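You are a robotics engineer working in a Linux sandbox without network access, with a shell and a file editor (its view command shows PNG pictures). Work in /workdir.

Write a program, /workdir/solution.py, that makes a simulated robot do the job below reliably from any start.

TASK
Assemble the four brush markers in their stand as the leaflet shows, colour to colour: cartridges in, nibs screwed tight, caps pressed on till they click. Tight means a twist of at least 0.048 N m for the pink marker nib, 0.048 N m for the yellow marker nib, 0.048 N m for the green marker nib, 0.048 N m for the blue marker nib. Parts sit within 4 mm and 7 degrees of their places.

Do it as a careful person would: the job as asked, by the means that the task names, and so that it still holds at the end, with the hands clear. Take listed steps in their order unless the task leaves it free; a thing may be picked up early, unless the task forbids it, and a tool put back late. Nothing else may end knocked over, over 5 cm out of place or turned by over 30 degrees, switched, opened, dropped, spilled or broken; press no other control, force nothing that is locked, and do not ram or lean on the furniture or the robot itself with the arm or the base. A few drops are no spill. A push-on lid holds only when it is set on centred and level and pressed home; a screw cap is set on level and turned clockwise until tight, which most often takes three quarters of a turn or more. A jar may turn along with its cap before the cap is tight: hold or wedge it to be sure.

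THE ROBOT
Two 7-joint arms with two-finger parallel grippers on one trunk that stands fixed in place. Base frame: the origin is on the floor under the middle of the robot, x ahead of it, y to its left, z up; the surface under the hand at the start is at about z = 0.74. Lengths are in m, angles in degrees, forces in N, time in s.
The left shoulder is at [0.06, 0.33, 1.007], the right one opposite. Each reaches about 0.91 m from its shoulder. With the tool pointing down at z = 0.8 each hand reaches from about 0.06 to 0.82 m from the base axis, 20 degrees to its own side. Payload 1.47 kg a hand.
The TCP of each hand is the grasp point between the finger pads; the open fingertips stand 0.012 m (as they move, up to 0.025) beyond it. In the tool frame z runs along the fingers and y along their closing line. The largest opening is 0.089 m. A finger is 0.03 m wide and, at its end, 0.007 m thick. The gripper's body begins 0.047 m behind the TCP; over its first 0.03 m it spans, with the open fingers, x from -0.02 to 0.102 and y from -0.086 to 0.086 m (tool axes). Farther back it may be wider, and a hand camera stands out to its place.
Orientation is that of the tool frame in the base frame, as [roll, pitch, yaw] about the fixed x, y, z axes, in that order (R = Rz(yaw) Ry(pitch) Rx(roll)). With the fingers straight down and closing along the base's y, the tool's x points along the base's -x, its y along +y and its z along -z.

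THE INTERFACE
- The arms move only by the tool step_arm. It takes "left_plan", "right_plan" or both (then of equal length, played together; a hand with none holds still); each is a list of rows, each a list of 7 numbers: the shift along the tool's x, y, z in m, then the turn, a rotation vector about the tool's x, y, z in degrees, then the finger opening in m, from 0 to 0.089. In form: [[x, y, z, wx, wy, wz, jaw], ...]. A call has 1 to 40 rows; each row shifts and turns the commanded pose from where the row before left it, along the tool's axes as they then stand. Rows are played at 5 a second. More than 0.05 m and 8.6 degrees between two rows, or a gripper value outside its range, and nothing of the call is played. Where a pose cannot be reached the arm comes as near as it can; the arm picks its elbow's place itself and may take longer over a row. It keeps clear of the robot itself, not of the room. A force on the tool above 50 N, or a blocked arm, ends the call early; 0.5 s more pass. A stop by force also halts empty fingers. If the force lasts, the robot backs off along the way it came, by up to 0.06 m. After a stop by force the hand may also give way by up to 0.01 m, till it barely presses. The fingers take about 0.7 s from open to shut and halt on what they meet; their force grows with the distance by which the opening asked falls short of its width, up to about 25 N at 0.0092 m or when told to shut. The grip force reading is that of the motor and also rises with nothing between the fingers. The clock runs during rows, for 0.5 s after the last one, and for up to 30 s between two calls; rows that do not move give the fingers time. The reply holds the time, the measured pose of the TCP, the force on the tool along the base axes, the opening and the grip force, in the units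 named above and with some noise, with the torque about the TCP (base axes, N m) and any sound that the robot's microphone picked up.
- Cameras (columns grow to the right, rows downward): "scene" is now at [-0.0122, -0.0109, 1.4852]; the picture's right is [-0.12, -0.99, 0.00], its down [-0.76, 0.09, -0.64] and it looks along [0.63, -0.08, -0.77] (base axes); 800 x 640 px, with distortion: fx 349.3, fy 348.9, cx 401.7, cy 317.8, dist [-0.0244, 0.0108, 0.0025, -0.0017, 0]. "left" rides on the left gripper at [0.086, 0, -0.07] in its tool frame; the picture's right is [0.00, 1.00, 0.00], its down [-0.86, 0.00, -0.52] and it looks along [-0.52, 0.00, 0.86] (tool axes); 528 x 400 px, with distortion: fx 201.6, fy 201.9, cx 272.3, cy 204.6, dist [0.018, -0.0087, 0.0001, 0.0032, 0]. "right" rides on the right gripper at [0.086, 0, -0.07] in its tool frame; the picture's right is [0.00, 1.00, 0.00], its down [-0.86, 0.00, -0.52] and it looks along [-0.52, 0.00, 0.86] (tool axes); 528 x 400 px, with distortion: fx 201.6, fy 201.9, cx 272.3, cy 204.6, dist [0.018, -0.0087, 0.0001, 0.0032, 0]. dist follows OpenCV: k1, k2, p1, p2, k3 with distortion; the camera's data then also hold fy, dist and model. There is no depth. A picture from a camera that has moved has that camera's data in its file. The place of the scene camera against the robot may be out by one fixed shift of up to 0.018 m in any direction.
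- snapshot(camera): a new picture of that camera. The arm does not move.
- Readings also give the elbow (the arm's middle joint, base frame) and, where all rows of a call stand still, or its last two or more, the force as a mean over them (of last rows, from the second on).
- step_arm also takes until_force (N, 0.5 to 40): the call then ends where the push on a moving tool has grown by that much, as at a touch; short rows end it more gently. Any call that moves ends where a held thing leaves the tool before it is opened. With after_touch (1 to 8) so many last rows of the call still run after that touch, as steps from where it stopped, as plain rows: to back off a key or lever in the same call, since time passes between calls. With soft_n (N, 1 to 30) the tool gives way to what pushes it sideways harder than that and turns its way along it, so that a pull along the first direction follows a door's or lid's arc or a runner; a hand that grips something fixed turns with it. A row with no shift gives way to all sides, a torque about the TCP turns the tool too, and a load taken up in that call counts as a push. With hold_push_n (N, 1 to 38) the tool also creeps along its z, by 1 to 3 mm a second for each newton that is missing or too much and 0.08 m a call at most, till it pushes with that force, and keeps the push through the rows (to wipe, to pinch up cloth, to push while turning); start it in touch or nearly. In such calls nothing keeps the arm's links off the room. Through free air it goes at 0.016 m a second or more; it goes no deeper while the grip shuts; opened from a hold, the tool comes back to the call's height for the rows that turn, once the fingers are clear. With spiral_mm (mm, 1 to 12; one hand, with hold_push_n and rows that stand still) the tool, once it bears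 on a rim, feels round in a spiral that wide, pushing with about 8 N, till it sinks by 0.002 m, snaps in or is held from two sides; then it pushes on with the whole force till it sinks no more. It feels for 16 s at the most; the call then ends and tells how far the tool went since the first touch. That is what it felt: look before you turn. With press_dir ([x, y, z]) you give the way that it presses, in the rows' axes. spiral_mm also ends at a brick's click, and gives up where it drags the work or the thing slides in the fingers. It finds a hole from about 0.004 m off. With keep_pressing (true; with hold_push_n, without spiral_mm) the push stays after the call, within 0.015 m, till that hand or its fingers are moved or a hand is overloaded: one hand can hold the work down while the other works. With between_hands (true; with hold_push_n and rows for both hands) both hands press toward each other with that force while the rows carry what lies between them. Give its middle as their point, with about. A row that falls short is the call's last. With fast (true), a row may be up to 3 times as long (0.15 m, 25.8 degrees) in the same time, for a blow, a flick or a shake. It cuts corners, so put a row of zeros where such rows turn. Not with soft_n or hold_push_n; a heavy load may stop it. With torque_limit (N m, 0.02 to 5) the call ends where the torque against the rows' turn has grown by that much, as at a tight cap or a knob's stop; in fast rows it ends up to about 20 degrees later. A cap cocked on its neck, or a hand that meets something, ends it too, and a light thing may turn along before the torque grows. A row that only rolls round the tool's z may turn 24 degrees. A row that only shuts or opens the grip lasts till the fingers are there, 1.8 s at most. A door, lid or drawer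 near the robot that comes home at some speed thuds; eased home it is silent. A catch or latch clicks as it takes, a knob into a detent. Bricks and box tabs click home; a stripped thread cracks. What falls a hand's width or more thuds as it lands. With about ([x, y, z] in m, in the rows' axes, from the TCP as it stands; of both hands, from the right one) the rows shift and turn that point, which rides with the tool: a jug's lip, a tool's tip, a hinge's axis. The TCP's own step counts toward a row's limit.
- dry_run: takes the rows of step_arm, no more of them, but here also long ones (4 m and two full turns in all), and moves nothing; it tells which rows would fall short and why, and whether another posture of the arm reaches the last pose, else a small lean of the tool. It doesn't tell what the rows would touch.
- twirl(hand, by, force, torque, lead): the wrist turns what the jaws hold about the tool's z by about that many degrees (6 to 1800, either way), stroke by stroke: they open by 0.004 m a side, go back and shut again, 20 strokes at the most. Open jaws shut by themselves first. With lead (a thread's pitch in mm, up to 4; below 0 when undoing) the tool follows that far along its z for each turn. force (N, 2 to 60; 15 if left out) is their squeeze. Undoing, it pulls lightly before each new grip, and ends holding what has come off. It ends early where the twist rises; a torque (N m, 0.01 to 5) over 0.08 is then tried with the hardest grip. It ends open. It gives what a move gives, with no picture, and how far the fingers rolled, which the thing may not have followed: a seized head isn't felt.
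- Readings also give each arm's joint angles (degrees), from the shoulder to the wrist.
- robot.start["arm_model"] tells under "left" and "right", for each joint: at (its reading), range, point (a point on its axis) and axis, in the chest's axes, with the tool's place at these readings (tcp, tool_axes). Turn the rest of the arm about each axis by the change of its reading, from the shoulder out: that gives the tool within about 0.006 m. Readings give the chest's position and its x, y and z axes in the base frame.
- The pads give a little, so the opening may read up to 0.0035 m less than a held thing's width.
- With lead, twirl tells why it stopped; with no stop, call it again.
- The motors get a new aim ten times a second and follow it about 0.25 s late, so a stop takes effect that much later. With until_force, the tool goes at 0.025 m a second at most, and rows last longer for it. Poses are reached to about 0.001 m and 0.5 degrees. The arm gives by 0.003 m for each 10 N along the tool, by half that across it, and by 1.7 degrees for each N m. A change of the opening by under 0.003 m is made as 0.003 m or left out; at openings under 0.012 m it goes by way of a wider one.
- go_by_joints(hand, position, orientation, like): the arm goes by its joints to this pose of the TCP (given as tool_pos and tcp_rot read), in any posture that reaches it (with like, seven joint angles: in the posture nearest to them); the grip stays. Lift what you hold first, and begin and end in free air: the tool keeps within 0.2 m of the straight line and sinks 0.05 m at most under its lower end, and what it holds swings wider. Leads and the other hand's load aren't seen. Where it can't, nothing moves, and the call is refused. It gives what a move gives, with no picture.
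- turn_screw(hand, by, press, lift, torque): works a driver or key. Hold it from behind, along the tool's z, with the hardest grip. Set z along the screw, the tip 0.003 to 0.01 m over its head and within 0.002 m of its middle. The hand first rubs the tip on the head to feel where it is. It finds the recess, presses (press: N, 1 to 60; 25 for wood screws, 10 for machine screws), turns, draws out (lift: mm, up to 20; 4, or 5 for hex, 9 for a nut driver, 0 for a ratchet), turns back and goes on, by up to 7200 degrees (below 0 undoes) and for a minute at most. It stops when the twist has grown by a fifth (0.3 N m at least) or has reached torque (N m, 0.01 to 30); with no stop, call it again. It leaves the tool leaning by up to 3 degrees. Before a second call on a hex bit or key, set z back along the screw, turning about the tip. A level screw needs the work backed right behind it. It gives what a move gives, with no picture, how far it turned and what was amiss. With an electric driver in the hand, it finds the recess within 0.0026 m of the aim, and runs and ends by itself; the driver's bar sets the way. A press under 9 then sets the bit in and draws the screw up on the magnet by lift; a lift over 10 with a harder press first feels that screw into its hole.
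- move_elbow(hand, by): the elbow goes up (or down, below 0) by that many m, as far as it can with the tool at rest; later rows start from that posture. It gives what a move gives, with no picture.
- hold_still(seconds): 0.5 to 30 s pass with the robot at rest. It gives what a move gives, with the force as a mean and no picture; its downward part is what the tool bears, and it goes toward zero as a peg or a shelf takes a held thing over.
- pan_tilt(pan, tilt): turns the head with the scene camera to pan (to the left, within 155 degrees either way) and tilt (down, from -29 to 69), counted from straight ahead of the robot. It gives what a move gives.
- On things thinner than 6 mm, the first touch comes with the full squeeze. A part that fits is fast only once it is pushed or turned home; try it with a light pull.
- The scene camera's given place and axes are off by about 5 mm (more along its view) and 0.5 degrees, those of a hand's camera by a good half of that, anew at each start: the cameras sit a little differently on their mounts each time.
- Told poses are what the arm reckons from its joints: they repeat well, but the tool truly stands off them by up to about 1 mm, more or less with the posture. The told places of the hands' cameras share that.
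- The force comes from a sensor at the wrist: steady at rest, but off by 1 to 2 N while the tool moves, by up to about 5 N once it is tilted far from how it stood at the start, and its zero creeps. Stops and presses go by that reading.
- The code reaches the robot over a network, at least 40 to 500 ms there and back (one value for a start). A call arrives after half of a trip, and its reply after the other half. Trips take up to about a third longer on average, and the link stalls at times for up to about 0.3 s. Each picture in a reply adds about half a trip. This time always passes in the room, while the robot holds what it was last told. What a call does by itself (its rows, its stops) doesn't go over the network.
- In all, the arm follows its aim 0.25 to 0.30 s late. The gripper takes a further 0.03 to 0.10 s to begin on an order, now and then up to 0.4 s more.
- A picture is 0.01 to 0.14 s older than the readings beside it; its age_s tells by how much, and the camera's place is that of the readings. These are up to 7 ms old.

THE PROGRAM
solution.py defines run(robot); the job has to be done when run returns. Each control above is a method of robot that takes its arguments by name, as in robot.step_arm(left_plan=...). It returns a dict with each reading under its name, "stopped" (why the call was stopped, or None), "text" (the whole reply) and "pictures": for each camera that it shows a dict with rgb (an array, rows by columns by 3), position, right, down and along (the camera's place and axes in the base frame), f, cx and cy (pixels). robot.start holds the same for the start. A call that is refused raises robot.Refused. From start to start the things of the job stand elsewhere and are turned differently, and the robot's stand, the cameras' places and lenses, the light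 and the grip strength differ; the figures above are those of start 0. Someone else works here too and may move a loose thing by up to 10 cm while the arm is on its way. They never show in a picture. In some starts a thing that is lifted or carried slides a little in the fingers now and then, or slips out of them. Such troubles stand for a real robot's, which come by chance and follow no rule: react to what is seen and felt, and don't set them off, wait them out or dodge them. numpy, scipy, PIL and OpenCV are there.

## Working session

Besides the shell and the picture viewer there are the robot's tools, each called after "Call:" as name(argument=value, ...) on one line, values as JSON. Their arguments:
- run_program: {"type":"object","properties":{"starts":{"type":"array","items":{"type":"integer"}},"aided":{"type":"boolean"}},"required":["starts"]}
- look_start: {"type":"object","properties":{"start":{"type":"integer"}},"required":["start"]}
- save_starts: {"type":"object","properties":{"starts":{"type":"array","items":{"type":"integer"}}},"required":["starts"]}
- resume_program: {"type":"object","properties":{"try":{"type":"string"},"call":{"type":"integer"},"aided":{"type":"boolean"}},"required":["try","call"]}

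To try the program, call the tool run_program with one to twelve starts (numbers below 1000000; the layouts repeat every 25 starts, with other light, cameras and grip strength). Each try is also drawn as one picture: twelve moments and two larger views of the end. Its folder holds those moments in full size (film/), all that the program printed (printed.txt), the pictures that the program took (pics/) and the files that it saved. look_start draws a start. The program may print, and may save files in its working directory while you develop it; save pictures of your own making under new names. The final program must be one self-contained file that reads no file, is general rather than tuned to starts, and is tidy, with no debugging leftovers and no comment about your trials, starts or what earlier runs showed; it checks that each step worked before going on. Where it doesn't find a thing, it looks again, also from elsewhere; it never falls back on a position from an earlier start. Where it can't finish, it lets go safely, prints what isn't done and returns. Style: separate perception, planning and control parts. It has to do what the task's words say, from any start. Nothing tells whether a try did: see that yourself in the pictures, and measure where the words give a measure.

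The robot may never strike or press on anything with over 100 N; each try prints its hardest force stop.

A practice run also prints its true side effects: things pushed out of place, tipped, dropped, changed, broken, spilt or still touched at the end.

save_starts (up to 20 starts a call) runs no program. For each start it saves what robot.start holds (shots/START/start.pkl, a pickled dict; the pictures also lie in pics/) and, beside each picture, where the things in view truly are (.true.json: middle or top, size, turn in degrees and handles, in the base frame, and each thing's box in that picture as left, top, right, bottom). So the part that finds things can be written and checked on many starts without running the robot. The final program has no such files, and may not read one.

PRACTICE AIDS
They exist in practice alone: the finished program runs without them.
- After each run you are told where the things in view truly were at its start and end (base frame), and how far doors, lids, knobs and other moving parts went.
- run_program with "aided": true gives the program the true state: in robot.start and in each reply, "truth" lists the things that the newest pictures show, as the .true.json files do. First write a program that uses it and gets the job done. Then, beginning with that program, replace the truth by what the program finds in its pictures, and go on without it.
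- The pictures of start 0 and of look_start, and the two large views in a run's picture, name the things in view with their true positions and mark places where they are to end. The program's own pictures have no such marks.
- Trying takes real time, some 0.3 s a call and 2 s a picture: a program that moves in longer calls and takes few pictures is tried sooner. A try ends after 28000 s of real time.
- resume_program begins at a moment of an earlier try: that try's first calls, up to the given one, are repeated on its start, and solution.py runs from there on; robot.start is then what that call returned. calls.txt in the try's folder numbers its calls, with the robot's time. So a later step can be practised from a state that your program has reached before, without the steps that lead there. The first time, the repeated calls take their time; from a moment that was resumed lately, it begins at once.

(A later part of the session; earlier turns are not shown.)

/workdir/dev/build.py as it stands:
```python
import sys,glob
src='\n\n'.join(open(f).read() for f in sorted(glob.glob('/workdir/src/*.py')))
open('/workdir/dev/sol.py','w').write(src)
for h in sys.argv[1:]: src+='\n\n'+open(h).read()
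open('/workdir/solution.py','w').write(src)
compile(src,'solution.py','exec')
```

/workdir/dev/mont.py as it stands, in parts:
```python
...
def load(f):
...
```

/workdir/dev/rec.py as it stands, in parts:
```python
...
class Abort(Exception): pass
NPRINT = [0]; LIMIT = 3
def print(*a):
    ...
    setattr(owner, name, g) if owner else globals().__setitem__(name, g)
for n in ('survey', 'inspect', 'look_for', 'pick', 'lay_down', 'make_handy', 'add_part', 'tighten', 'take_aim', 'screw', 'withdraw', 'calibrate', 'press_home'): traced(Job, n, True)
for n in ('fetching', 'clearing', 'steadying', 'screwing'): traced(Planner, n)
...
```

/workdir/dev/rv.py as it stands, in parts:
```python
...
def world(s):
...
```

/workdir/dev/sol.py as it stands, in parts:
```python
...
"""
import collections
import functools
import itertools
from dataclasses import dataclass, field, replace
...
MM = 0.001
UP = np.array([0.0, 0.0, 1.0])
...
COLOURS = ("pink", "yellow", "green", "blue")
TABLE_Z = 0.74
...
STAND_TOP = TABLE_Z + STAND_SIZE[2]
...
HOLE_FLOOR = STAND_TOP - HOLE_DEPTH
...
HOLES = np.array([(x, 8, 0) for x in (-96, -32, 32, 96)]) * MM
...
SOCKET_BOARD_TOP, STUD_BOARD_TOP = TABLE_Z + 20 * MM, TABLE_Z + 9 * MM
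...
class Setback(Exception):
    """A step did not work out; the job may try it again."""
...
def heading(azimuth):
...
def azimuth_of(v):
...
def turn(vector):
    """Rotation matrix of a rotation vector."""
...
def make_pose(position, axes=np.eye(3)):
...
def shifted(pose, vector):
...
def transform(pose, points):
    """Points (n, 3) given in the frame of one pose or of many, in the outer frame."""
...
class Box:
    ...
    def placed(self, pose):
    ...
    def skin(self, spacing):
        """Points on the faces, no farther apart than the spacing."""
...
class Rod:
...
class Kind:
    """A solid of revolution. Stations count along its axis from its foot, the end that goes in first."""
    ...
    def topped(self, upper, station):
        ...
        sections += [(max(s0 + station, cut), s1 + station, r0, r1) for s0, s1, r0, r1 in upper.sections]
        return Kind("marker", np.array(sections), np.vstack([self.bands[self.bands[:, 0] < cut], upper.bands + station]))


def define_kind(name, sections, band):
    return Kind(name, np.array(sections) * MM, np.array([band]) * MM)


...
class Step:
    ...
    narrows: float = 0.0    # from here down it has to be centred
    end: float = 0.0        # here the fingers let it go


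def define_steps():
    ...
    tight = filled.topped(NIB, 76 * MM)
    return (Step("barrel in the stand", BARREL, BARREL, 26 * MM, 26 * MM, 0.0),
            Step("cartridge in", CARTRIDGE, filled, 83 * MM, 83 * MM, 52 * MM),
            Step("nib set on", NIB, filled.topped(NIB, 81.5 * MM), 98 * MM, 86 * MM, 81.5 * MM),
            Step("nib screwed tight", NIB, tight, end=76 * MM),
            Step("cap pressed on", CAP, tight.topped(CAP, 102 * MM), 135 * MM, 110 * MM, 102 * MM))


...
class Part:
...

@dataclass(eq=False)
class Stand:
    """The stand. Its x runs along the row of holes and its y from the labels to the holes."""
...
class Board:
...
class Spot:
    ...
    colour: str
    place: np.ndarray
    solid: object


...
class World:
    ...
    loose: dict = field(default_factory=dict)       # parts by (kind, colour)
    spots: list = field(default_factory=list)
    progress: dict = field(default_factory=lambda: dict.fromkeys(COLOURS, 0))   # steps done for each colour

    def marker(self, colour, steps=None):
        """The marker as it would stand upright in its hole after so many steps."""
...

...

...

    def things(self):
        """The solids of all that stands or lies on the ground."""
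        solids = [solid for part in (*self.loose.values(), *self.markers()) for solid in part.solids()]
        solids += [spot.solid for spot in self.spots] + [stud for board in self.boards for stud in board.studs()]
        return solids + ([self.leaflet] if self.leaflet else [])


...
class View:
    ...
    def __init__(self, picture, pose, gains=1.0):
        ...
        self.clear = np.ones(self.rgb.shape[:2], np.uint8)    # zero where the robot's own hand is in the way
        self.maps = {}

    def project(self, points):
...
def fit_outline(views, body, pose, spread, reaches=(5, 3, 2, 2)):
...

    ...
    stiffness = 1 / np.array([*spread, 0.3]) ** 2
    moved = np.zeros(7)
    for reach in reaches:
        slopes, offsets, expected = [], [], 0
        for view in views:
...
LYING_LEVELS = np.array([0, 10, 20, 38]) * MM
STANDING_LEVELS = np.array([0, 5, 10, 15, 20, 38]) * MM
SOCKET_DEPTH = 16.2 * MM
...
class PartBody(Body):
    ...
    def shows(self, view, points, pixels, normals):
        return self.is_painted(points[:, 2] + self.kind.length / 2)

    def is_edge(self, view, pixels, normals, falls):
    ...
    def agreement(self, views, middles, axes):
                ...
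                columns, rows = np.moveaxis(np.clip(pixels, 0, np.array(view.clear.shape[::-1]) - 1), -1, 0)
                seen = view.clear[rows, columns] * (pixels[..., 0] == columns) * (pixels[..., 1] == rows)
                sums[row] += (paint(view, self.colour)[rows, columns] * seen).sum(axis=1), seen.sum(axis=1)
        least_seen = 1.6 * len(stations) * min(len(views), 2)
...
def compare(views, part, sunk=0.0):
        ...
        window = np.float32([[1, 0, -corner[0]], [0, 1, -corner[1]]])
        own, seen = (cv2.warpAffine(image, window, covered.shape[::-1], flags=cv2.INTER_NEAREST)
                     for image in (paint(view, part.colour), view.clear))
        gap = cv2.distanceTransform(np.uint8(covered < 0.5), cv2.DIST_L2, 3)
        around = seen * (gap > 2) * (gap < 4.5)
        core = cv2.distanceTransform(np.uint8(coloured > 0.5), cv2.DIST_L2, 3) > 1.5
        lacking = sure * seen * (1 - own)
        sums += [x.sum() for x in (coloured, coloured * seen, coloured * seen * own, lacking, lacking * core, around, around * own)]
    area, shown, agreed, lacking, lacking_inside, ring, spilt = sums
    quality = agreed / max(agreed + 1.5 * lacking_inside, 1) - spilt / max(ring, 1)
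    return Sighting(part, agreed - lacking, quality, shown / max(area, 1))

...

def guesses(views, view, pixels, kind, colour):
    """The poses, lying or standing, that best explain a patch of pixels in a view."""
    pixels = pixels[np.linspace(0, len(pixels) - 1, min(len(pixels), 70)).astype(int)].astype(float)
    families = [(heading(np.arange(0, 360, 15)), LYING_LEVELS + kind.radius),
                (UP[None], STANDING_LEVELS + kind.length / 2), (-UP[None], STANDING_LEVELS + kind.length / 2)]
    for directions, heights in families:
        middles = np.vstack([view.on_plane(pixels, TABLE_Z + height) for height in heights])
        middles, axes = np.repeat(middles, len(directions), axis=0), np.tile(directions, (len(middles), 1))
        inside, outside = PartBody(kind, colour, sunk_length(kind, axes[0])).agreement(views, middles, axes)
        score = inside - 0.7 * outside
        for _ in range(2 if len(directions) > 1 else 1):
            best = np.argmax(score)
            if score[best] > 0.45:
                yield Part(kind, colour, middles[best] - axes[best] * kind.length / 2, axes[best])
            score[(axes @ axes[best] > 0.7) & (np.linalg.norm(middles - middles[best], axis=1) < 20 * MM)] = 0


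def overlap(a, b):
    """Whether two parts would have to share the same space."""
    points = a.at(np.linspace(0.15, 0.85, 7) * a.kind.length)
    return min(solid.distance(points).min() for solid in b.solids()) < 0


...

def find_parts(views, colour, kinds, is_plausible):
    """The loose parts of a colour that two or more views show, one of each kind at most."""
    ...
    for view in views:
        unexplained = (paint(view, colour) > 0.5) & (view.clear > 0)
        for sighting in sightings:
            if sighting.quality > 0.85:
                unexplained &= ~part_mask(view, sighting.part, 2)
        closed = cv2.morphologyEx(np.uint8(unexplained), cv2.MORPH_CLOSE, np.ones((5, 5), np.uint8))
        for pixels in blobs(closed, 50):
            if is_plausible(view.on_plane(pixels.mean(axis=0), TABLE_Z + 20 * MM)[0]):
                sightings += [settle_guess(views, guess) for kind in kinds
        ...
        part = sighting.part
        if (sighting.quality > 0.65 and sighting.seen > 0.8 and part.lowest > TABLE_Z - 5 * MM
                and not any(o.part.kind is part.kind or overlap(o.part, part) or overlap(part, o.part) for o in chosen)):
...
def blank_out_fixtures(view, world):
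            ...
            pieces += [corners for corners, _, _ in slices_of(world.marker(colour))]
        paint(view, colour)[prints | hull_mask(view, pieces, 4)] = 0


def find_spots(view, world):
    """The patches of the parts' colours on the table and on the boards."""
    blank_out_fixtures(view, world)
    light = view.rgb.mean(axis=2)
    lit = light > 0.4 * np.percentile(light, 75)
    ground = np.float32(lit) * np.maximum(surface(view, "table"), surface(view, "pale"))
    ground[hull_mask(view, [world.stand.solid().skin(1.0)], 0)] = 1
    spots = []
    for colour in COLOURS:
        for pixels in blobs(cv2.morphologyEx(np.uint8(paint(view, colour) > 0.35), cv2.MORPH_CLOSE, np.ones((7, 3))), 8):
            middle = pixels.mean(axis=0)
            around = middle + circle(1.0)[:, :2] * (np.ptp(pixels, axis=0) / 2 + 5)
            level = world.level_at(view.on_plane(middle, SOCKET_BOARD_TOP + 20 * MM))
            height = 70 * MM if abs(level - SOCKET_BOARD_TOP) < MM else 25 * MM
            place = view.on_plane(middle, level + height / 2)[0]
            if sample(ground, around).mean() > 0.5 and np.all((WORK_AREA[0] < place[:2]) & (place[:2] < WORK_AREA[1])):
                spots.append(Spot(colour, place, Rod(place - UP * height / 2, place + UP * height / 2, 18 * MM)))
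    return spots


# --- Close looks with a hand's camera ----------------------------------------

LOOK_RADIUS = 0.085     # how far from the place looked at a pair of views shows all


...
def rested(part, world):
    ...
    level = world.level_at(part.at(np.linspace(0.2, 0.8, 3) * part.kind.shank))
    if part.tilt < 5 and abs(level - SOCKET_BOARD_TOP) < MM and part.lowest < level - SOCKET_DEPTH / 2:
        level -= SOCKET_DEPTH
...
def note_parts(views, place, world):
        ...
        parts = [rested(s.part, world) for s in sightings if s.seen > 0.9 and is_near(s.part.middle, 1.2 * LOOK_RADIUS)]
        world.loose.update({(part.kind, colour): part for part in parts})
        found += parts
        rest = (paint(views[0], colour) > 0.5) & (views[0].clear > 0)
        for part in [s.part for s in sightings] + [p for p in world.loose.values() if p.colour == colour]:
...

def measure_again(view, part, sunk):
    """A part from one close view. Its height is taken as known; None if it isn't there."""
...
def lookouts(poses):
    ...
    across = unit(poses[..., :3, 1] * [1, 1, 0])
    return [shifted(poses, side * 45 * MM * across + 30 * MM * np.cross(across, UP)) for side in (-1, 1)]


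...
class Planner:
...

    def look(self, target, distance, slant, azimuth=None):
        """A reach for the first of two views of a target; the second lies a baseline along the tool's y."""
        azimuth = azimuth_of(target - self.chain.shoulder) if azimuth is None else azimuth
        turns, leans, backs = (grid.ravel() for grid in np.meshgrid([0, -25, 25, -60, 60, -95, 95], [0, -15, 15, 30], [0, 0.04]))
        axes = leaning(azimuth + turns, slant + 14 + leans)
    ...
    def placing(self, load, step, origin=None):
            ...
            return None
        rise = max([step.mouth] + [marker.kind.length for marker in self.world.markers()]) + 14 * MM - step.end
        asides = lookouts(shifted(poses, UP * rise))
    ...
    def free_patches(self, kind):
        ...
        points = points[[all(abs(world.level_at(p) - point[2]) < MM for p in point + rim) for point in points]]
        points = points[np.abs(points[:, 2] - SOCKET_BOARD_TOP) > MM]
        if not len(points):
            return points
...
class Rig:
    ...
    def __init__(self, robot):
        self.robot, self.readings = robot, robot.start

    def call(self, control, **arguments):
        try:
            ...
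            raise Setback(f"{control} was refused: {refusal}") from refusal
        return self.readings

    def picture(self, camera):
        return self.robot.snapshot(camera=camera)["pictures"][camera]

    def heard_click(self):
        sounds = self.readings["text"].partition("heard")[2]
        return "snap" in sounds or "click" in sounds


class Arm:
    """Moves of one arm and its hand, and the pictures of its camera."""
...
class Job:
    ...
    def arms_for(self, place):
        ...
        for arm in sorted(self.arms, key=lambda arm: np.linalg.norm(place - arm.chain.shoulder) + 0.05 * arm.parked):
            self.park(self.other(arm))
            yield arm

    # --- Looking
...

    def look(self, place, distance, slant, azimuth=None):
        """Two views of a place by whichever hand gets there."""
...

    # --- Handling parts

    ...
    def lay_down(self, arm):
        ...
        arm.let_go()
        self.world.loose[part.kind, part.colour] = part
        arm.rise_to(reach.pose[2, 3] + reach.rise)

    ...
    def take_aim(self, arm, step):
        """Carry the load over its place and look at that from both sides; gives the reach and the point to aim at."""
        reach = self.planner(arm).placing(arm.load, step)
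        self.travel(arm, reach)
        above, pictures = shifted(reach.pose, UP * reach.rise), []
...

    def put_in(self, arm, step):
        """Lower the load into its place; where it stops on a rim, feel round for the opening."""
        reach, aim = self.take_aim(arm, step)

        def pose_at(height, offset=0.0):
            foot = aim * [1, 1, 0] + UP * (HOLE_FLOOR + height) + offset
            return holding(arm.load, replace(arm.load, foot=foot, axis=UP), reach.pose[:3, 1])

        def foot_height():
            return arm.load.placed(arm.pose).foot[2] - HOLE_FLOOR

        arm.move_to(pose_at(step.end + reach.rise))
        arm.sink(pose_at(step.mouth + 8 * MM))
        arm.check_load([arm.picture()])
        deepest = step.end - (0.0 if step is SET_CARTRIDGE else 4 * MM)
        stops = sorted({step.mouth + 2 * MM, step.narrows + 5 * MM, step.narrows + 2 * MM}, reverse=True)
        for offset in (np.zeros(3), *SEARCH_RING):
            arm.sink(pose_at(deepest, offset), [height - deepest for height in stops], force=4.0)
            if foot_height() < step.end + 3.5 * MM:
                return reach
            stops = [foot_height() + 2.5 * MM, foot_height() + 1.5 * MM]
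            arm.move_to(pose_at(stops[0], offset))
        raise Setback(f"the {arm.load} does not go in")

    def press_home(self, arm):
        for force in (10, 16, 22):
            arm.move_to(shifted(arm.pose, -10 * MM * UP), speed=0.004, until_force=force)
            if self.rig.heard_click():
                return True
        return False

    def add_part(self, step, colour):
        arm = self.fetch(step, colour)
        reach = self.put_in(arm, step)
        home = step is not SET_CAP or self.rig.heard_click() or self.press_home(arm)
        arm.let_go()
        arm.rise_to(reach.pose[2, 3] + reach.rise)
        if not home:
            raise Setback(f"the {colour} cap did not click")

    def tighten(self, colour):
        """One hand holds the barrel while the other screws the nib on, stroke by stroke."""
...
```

View /workdir/dev/m.png

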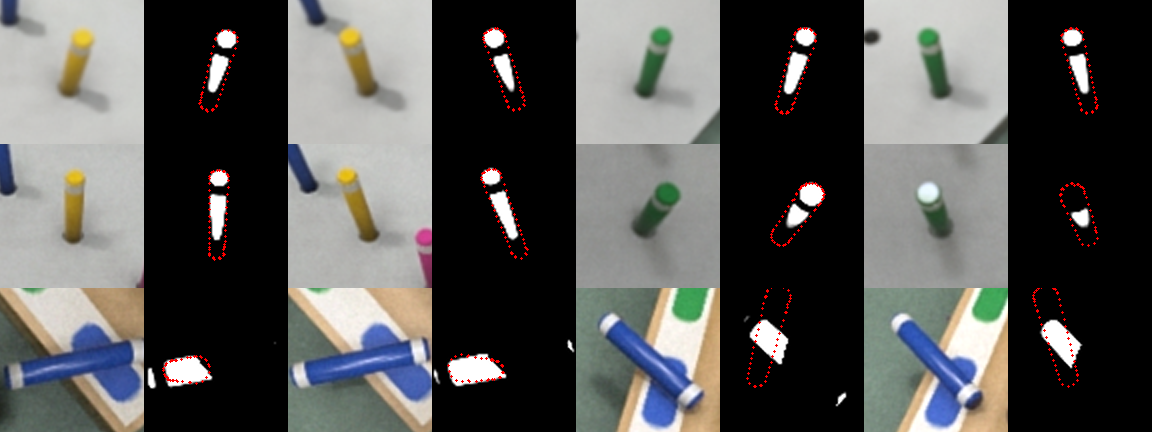

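```bash
cd /workdir && python3 - <<'E'
import sys; sys.path.insert(0,'dev')
from sub import sub, between
between('m','def define_kind(','KINDS =','''def define_kind(name, sections, bands):
    return Kind(name, np.array(sections) * MM, np.array(bands) * MM)


BARREL = define_kind("barrel", [(0, 75, 9.75, 9.75), (75, 83, 7.5, 7.5)], bands=[(53, 73)])
CARTRIDGE = define_kind("cartridge", [(0, 62, 5.25, 5.25)], bands=[(1.5, 8), (54, 60.5)])
NIB = define_kind("nib", [(0, 26, 9.75, 9.75), (26, 34, 6.75, 6.75), (34, 41, 6.75, 3.5),
                          (41, 47, 3.3, 3.2), (47, 59, 3.2, 0.5)], bands=[(40.5, 44.5)])
CAP = define_kind("cap", [(0, 43, 9.9, 9.25)], bands=[(2.5, 6)])
''')
sub('m','''        return Kind("marker", np.array(sections), np.vstack([self.bands[self.bands[:, 0] < cut], upper.bands + station]))
''','''        bands = [band for band in self.bands if band[0] < cut] + [band for band in upper.bands + station if band[0] > cut]
        return Kind("marker", np.array(sections), np.array(bands))
''','''    place: np.ndarray
    solid: object
''','''    place: np.ndarray
    solids: list
''','''        solids += [spot.solid for spot in self.spots] + [stud for board in self.boards for stud in board.studs()]
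''','''        solids += [solid for spot in self.spots for solid in spot.solids]
        solids += [stud for board in self.boards for stud in board.studs()]
''','''    def things(self):''','''    def has_sockets_at(self, point):
        return abs(self.level_at(point) - SOCKET_BOARD_TOP) < MM

    def things(self):''')
sub('p','''        points = points[np.abs(points[:, 2] - SOCKET_BOARD_TOP) > MM]
''','''        points = points[[not world.has_sockets_at(point) for point in points]]
''')
sub('v','STANDING_LEVELS = np.array([0, 5, 10, 15, 20, 38]) * MM','STANDING_LEVELS = np.array([0, 4, 9, 20, 38]) * MM',
'''        self.maps = {}
''','''        self.fixed = collections.defaultdict(lambda: np.zeros_like(self.clear))    # where a colour is no loose part's
        self.maps = {}
''',
'''        own, seen = (cv2.warpAffine(image, window, covered.shape[::-1], flags=cv2.INTER_NEAREST)
                     for image in (paint(view, part.colour), view.clear))
''','''        own, seen, fixed = (cv2.warpAffine(image, window, covered.shape[::-1], flags=cv2.INTER_NEAREST)
                            for image in (paint(view, part.colour), view.clear, view.fixed[part.colour]))
''','''        lacking = sure * seen * (1 - own)
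        sums += [x.sum() for x in (coloured, coloured * seen, coloured * seen * own, lacking, lacking * core, around, around * own)]
    area, shown, agreed, lacking, lacking_inside, ring, spilt = sums
    quality = agreed / max(agreed + 1.5 * lacking_inside, 1) - spilt / max(ring, 1)
''','''        lacking = sure * seen * (1 - own) * (1 - fixed)
        sums += [x.sum() for x in (coloured, coloured * seen, sure * seen, coloured * seen * own,
                                   lacking, lacking * core, around, around * own)]
    area, shown, due, agreed, lacking, lacking_inside, ring, spilt = sums
    quality = agreed / max(agreed + 1.5 * lacking_inside, 0.45 * due, 1) - spilt / max(ring, 1)
''','np.zeros(7)\n    for view in views:\n        corner','np.zeros(8)\n    for view in views:\n        corner',
'''                seen = view.clear[rows, columns] * (pixels[..., 0] == columns) * (pixels[..., 1] == rows)
''','''                seen = (view.clear > view.fixed[self.colour])[rows, columns] * (pixels[..., 0] == columns) * (pixels[..., 1] == rows)
''',
'''        return self.is_painted(points[:, 2] + self.kind.length / 2)
''','''        return self.is_painted(points[:, 2] + self.kind.length / 2) & (sample(view.fixed[self.colour], pixels + 2 * normals) == 0)
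''',
'''        paint(view, colour)[prints | hull_mask(view, pieces, 4)] = 0
''','''        view.fixed[colour] = np.uint8(prints | hull_mask(view, pieces, 4))
        paint(view, colour)[view.fixed[colour] > 0] = 0
''',
'''    if part.tilt < 5 and abs(level - SOCKET_BOARD_TOP) < MM and''','''    if part.tilt < 5 and world.has_sockets_at(part.foot) and''')
between('v','def guesses(','def overlap','''def guesses(views, view, pixels, kind, colour):
    """The poses, lying or standing, that best explain a patch of pixels in a view."""
    pixels = pixels[np.linspace(0, len(pixels) - 1, min(len(pixels), 70)).astype(int)].astype(float)

    def best_poses(directions, heights, count):
        middles = np.vstack([view.on_plane(pixels, TABLE_Z + height) for height in heights])
        middles, axes = np.repeat(middles, len(directions), axis=0), np.tile(directions, (len(middles), 1))
        inside, outside = PartBody(kind, colour, sunk_length(kind, axes[0])).agreement(views, middles, axes)
        score = inside - 0.7 * outside
        for _ in range(count):
            best = np.argmax(score)
            if score[best] > 0.4:
                yield Part(kind, colour, middles[best] - axes[best] * kind.length / 2, axes[best])
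            score[(axes @ axes[best] > 0.7) & (np.linalg.norm(middles - middles[best], axis=1) < 20 * MM)] = 0

    yield from best_poses(heading(np.arange(0, 360, 15)), LYING_LEVELS + kind.radius, 2)
    for axis in (UP,) if kind is CARTRIDGE else (UP, -UP):
        standing = [part for level in STANDING_LEVELS for part in best_poses(axis[None], [level + kind.length / 2], 1)]
        yield from sorted(standing, key=lambda part: -compare(views, part, sunk_length(kind, axis)).gain)[:2]


''')
between('v','def find_spots(','# --- Close looks','''def find_spots(view, world):
    """The patches of the parts' colours on the table, the boards and the stand that no known part accounts for."""
    blank_out_fixtures(view, world)
    light = view.rgb.mean(axis=2)
    lit = light > 0.4 * np.percentile(light, 75)
    ground = np.float32(lit) * np.maximum(surface(view, "table"), surface(view, "pale"))
    ground[hull_mask(view, [world.stand.solid().skin(1.0)], 0)] = 1
    least_area = 30 * MM ** 2 * (view.focus[0] / (view.origin[2] - TABLE_Z)) ** 2
    spots = []
    for colour in COLOURS:
        patches = unexplained(view, colour, world.loose.values(), 0.35)
        for pixels in blobs(cv2.morphologyEx(np.uint8(patches), cv2.MORPH_CLOSE, np.ones((7, 3))), least_area):
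            middle = pixels.mean(axis=0)
            around = middle + circle(1.0)[:, :2] * (np.ptp(pixels, axis=0) / 2 + 5)
            rough = view.on_plane(middle, SOCKET_BOARD_TOP + 20 * MM)[0]
            level, height = world.level_at(rough), (70 if world.has_sockets_at(rough) else 25) * MM
            place = view.on_plane(middle, level + height / 2)[0]
            if sample(ground, around).mean() > 0.5 and np.all((WORK_AREA[0] < place[:2]) & (place[:2] < WORK_AREA[1])):
                solid = Rod(place - UP * height / 2, place + UP * height / 2, 18 * MM)
                spots.append(Spot(colour, place, [solid] if level < STAND_TOP - MM else []))
    return spots


''')
sub('v','''def find_parts(views, colour''','''def unexplained(view, colour, parts, least=0.5, margin=5):
    """The pixels of a colour that none of the parts accounts for."""
    mask = (paint(view, colour) > least) & (view.clear > 0)
    for part in parts:
        if part.colour == colour:
            mask &= ~part_mask(view, part, margin)
    return mask


def find_parts(views, colour''','''        unexplained = (paint(view, colour) > 0.5) & (view.clear > 0)
        for sighting in sightings:
            if sighting.quality > 0.85:
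                unexplained &= ~part_mask(view, sighting.part, 2)
        closed = cv2.morphologyEx(np.uint8(unexplained), cv2.MORPH_CLOSE, np.ones((5, 5), np.uint8))
        for pixels in blobs(closed, 50):
''','''        patches = unexplained(view, colour, [s.part for s in sightings if s.quality > 0.9], margin=2)
        for pixels in blobs(cv2.morphologyEx(np.uint8(patches), cv2.MORPH_CLOSE, np.ones((5, 5), np.uint8)), 50):
''')
between('v','''        rest = (paint(views[0], colour) > 0.5)''','def measure_again','''        for pixels in blobs(unexplained(views[0], colour, [*world.loose.values(), *(s.part for s in sightings)]), 60):
            rough = views[0].on_plane(pixels.mean(axis=0), STUD_BOARD_TOP + 10 * MM)[0]
            level, height = world.level_at(rough), (70 if world.has_sockets_at(rough) else 22) * MM
            (x, y), size, angle = cv2.minAreaRect(np.float32(views[0].on_plane(pixels, level + 10 * MM)[:, :2]))
            middle = np.array([x, y, level + height / 2])
            if is_near(middle):
                world.spots.append(Spot(colour, middle, [Box(make_pose(middle, turn(UP * angle)), [*size, height])]))
    return found


''')
sub('v','''        if (sighting.quality > 0.65 and sighting.seen > 0.8 and part.lowest > TABLE_Z - 5 * MM''','''        if (sighting.quality > 0.68 and sighting.seen > 0.8 and part.lowest > TABLE_Z - 5 * MM''')
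E
python3 dev/build.py dev/rec.py; cd dev; time python3 c2.py 016_start3 016_start5 016_start7 016_start9 015_start2 015_start0 | grep -v ' 5\.0*1* *\] '
```

```text
016_start3 60 BAD blue nib err [-136.16  190.16   37.82] q 0.72 tilt 0 true 90
016_start3 62 BAD green nib err [-105.73 -168.12   39.02] q 0.75 tilt 0 true 90
016_start3 n 30 mean [0.04 0.05 0.04] sd [0.34 0.37 0.24] qmin [0.8  0.87 0.88 0.89]
016_start5 53 BAD green nib err [ -5.54 119.66  39.43] q 0.70 tilt 0 true 90
016_start5 91 BAD green nib err [ -5.79 120.03  39.47] q 0.71 tilt 0 true 90
016_start5 n 34 mean [0.31 0.33 0.03] sd [0.53 0.57 0.29] qmin [0.91 0.92 0.92 0.93]
016_start7 n 34 mean [-0.36  0.04  0.09] sd [0.54 0.42 0.26] qmin [0.92 0.93 0.94 0.95]
016_start9 n 37 mean [-0.5   0.02  0.01] sd [0.73 0.49 0.23] qmin [0.85 0.91 0.91 0.92]
015_start2 40 BAD blue nib err [ 79.13 262.72  13.07] q 0.73 tilt 0 true 90
015_start2 62 BAD blue cartridge err [ 3.19 -0.69 -5.06] q 1.00 tilt 0 true 0
015_start2 n 15 mean [ 0.46 -0.2  -0.11] sd [1.05 0.59 0.75] qmin [0.95 0.97 0.98 0.98]
015_start0 149 BAD blue nib err [-90.46 639.09  46.84] q 0.72 tilt 0 true 90
015_start0 218 BAD pink nib err [-58.68 392.72  58.8 ] q 0.69 tilt 0 true 90
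015_start0 218 BAD yellow cartridge err [-154.53  -88.94   64.  ] q 0.94 tilt 0 true 90
015_start0 n 99 mean [-0.57  0.68 -0.28] sd [0.41 0.46 0.84] qmin [0.82 0.83 0.84 0.88]
real	2m54.732s
user	3m37.343s
sys	0m31.908s
```

```bash
cd /workdir && python3 - <<'E'
import sys; sys.path.insert(0,'dev')
from sub import sub, between
sub('v','STANDING_LEVELS = np.array([0, 4, 9, 20, 38]) * MM','STANDING_LEVELS = np.array([0, 4, 9, 20]) * MM',
'''        if (sighting.quality > 0.68 and sighting.seen > 0.8 and part.lowest > TABLE_Z - 5 * MM
''','''        highest_ground = STAND_TOP + 20 * MM if part.is_lying else SOCKET_BOARD_TOP
        if (sighting.quality > 0.78 and sighting.seen > 0.8 and TABLE_Z - 5 * MM < part.lowest < highest_ground + 5 * MM
''')
sub('p','''        points = points[[not world.has_sockets_at(point) for point in points]]
''','''        points = points[points[:, 2] < STUD_BOARD_TOP + MM]
''',
'''    return [shifted(poses, side * 45 * MM * across + 30 * MM * np.cross(across, UP)) for side in (-1, 1)]
''','''    back = (30 + 45 * (1 - poses[..., 2:3, 2] ** 2)) * MM * np.cross(across, UP)
    return [shifted(poses, side * 45 * MM * across + back) for side in (-1, 1)]
''',
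'''for marker in self.world.markers()]) + 14 * MM - step.end''','''for marker in self.world.markers()]) + 22 * MM - step.end''')
sub('c','''        self.robot, self.readings = robot, robot.start
''','''        self.robot, self.readings = robot, robot.start
        self.clicks = 0     # how many the microphone has picked up
''','''        return self.readings

    def picture''','''        sounds = self.readings["text"].partition("heard")[2]
        self.clicks += "snap" in sounds or "click" in sounds
        return self.readings

    def picture''','''
    def heard_click(self):
        sounds = self.readings["text"].partition("heard")[2]
        return "snap" in sounds or "click" in sounds
''','')
between('j','    def look(self, place','    # --- Handling parts','''    def look(self, place, distance, slant, azimuth=None, side=0):
        """Two views of a place by whichever empty hand gets there, from its shoulder's side unless told otherwise."""
        for arm in self.arms_for(place):
            facing = azimuth_of(place - arm.chain.shoulder) if azimuth is None else azimuth
            reach = not arm.load and self.planner(arm).look(place, distance, slant, facing + side)
            if reach:
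                return [arm.view(*picture) for picture in self.take_pictures(arm, reach)]
        raise Setback("no hand can look there")

    def calibrate(self, arm):
        """Find how a hand's camera sits and what the light is like, while it looks at the stand."""
        self.park(self.other(arm))
        place = self.world.stand.pose[:3, 3]
        for slant in (5, 20, 35):
            reach = self.planner(arm).look(place, 0.2, slant, azimuth_of(place - arm.chain.shoulder))
            pictures = self.take_pictures(arm, reach)
            arm.gains = white_balance(pictures[0][0])
            arm.mount = find_camera_mount([picture for picture, _ in pictures], arm.width)
            if arm.mount is not None:
                stand = measure_stand([arm.view(*picture) for picture in pictures], self.world.stand)
                if stand:
                    return stand
        arm.mount = None
        raise Setback(f"the {arm.hand} hand's camera does not show the fingers and the stand")

    def scene_view(self, picture):
        return View(picture, shifted(camera_pose(picture), self.scene_shift), white_balance(picture))

    def survey(self):
        """Take in the whole table with the head's camera, with both arms out of the way."""
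        for arm in self.arms:
            self.park(arm)
        for pan, tilt in ((0, 50), (-20, 42), (20, 58)):
            self.rig.call("pan_tilt", pan=pan, tilt=tilt)
            picture = self.rig.picture("scene")
            if note_scene(self.scene_view(picture), self.world):
                break
        else:
            raise Setback("the stand is not in sight")
        new_arms = [arm for arm in self.arms[::-1] if arm.mount is None]
        if new_arms:
            seen = self.world.stand
            for arm in new_arms:
                self.world.stand = self.calibrate(arm)
            self.scene_shift += (self.world.stand.pose - seen.pose)[:3, 3] * [1, 1, 0]
            note_scene(self.scene_view(picture), self.world)

    def inspect(self):
        """Look at the stand from the front, and correct what is known of it and of its markers."""
        world = self.world
        views = self.look(world.stand.pose[:3, 3] + UP * 0.055, 0.2, 50, azimuth_of(world.stand.pose[:3, 1]))
        world.stand = measure_stand(views, world.stand) or world.stand
        for colour, done in world.progress.items():
            seen = steps_seen(views, world, colour)
            if seen > done:
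                seen = max(done, min(seen, STEPS.index(TIGHTEN)))    # tightness and a click can't be seen
            if seen != done:
                print(f"The {colour} marker looks {seen} steps done, not {done}.")
                world.progress[colour] = seen

    def look_for(self, kind, colour, place, standing, side):
        """The part, seen from close by and from a good side, if it is near the place."""
        for _ in range(3):
            target = place * [1, 1, 0] + UP * (self.world.level_at(place) + (40 * MM if standing else 10 * MM))
            views = self.look(target, *((0.21, 38) if standing else (0.18, 5)), side=side)
            part = next((p for p in note_parts(views, place, self.world) if p.kind is kind and p.colour == colour), None)
            if part is None or (np.linalg.norm((part.middle - place)[:2]) < 40 * MM and (standing or part.is_lying)):
                break
            place, standing = part.middle, not part.is_lying
        return part

    def look_round(self):
        """Wide looks from above at the stand and the boards, which also show what the stand hides from the head."""
        world = self.world
        for thing in (world.stand, *world.boards):
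            with contextlib.suppress(Setback):
                for view in self.look(thing.pose[:3, 3] + [0.04, 0, 0], 0.27, 0):
                    world.spots += find_spots(view, world)

    def locate(self, kind, colour):
        """Look for a part where it is likely to be; then look round, and again from other sides."""
        for side in (0, 50, -50):
            visited = []
            while places := [(place, standing) for place, standing in likely_places(self.world, kind, colour)
                             if all(np.linalg.norm((place - other)[:2]) > 40 * MM for other in visited)]:
                visited.append(places[0][0])
                part = self.look_for(kind, colour, *places[0], side)
                if part:
                    return part
            if side == 0:
                self.look_round()
        raise Setback(f"the {colour} {kind.name} was not found")

''')
sub('m','import collections\n','import collections\nimport contextlib\n',
'''    spots: list = field(default_factory=list)
''','''    spots: list = field(default_factory=list)
    last_seen: dict = field(default_factory=dict)   # their places, kept when all else is looked at anew
''','''    def marker(self, colour, steps=None):''','''    def note(self, part):
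        self.loose[part.kind, part.colour] = part
        self.last_seen[part.kind, part.colour] = part.middle

    def marker(self, colour, steps=None):''')
sub('v','''        world.loose.update({(part.kind, colour): part for part in parts})
''','''        for part in parts:
            world.note(part)
''','''# --- Close looks with''','''def note_scene(view, world):
    """Take what is known of the table anew from a view of all of it; tells whether it shows the stand."""
    stand = find_stand(view)
    if stand:
        known = world.stand and np.abs(transform(world.stand.pose, HOLES) - transform(stand.pose, HOLES)).max() < 4 * MM
        world.stand, world.leaflet = world.stand if known else stand, find_leaflet(view) or world.leaflet
        world.boards, world.loose = find_boards(view, world.boards), {}
        world.spots = find_spots(view, world)
    return bool(stand)


# --- Close looks with''')
sub('p','''    def look(self, target, distance, slant, azimuth=None):''','''    def look(self, target, distance, slant, azimuth):''',
'''        azimuth = azimuth_of(target - self.chain.shoulder) if azimuth is None else azimuth
''','',
'''@dataclass(eq=False)
class Reach:''','''def likely_places(world, kind, colour):
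    """Where to look for a part: where it is known to be, then at the patches of its colour. With each, whether it may stand."""
    def unlikeliness(place):
        wrong_board = world.has_sockets_at(place) != (kind in (BARREL, CARTRIDGE))
        return 0.3 * wrong_board + np.linalg.norm(place - world.last_seen.get((kind, colour), place))

    known = world.loose.get((kind, colour))
    places = sorted((spot.place for spot in world.spots if spot.colour == colour), key=unlikeliness)
    return ([(known.middle, not known.is_lying)] if known else []) + [(p, world.has_sockets_at(p)) for p in places]


@dataclass(eq=False)
class Reach:''')
sub('j','''        self.world.loose[part.kind, part.colour] = part
''','''        self.world.note(part)
''')
between('j','    def put_in(','    def tighten(','''    def put_in(self, arm, step):
        """Lower the load into its place; where it stops on a rim, feel round for the opening."""
        reach, aim = self.take_aim(arm, step)

        def pose_at(height, offset=0.0):
            foot = aim * [1, 1, 0] + UP * (HOLE_FLOOR + height) + offset
            return holding(arm.load, replace(arm.load, foot=foot, axis=UP), reach.pose[:3, 1])

        def foot_height():
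            return arm.load.placed(arm.pose).foot[2] - HOLE_FLOOR

        arm.move_to(pose_at(step.end + reach.rise))
        arm.sink(pose_at(step.mouth + 8 * MM))
        arm.check_load([arm.picture()])
        deepest = step.end - (0.0 if step is SET_CARTRIDGE else 4 * MM)
        stops = sorted({step.mouth + 2 * MM, step.narrows + 5 * MM, step.narrows + 2 * MM}, reverse=True)
        for offset in (np.zeros(3), *SEARCH_RING):
            touched = arm.sink(pose_at(deepest, offset), [height - deepest for height in stops], force=4.0)
            if not touched and step is not SET_CARTRIDGE:
                raise Setback(f"the {arm.load} meets nothing at its place")
            if foot_height() < step.inside:
                return reach
            stops = [foot_height() + 2.5 * MM, foot_height() + 1.5 * MM]
            arm.move_to(pose_at(stops[0], offset))
        raise Setback(f"the {arm.load} does not go in")

    def press_home(self, arm, clicks):
        """Press a cap down, harder each time, until there has been one more click."""
        for force in (10, 16, 22):
            if self.rig.clicks == clicks:
                arm.move_to(shifted(arm.pose, -10 * MM * UP), speed=0.004, until_force=force)
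        if self.rig.clicks == clicks:
            raise Setback(f"the {arm.load} does not click")

    def add_part(self, step, colour):
        arm = self.fetch(step, colour)
        for last_try in (False, True):
            try:
                clicks = self.rig.clicks
                reach = self.put_in(arm, step)
                if step is SET_CAP:
                    self.press_home(arm, clicks)
                break
            except Setback as setback:
                if last_try or not arm.load:
                    raise
                print(f"Looking again, as {setback}.")
                arm.rise_to(CLEAR_HEIGHT)
                self.survey()
                self.inspect()
        arm.let_go()
        arm.rise_to(reach.pose[2, 3] + reach.rise)

''')
sub('j','''        reach = self.planner(arm).placing(arm.load, step)
''','''        self.park(self.other(arm))
        reach = self.planner(arm).placing(arm.load, step)
''')
sub('m','''    end: float = 0.0        # here the fingers let it go
''','''    inside: float = 0.0     # below this it has passed every rim
    end: float = 0.0        # here the fingers let it go
''','26 * MM, 26 * MM, 0.0)','26 * MM, 26 * MM, 16 * MM, 0.0)','83 * MM, 83 * MM, 52 * MM)','83 * MM, 83 * MM, 66 * MM, 52 * MM)',
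'98 * MM, 86 * MM, 81.5 * MM)','98 * MM, 86 * MM, 86 * MM, 81.5 * MM)','135 * MM, 110 * MM, 102 * MM)','135 * MM, 110 * MM, 106 * MM, 102 * MM)')
sub('r','LIMIT = 3','LIMIT = 5',"'calibrate', 'press_home')","'calibrate', 'press_home', 'look_round')")
E
python3 dev/build.py dev/rec.py; python3 -m pyflakes dev/sol.py 2>/dev/null | head
```

```text
(no output)
```

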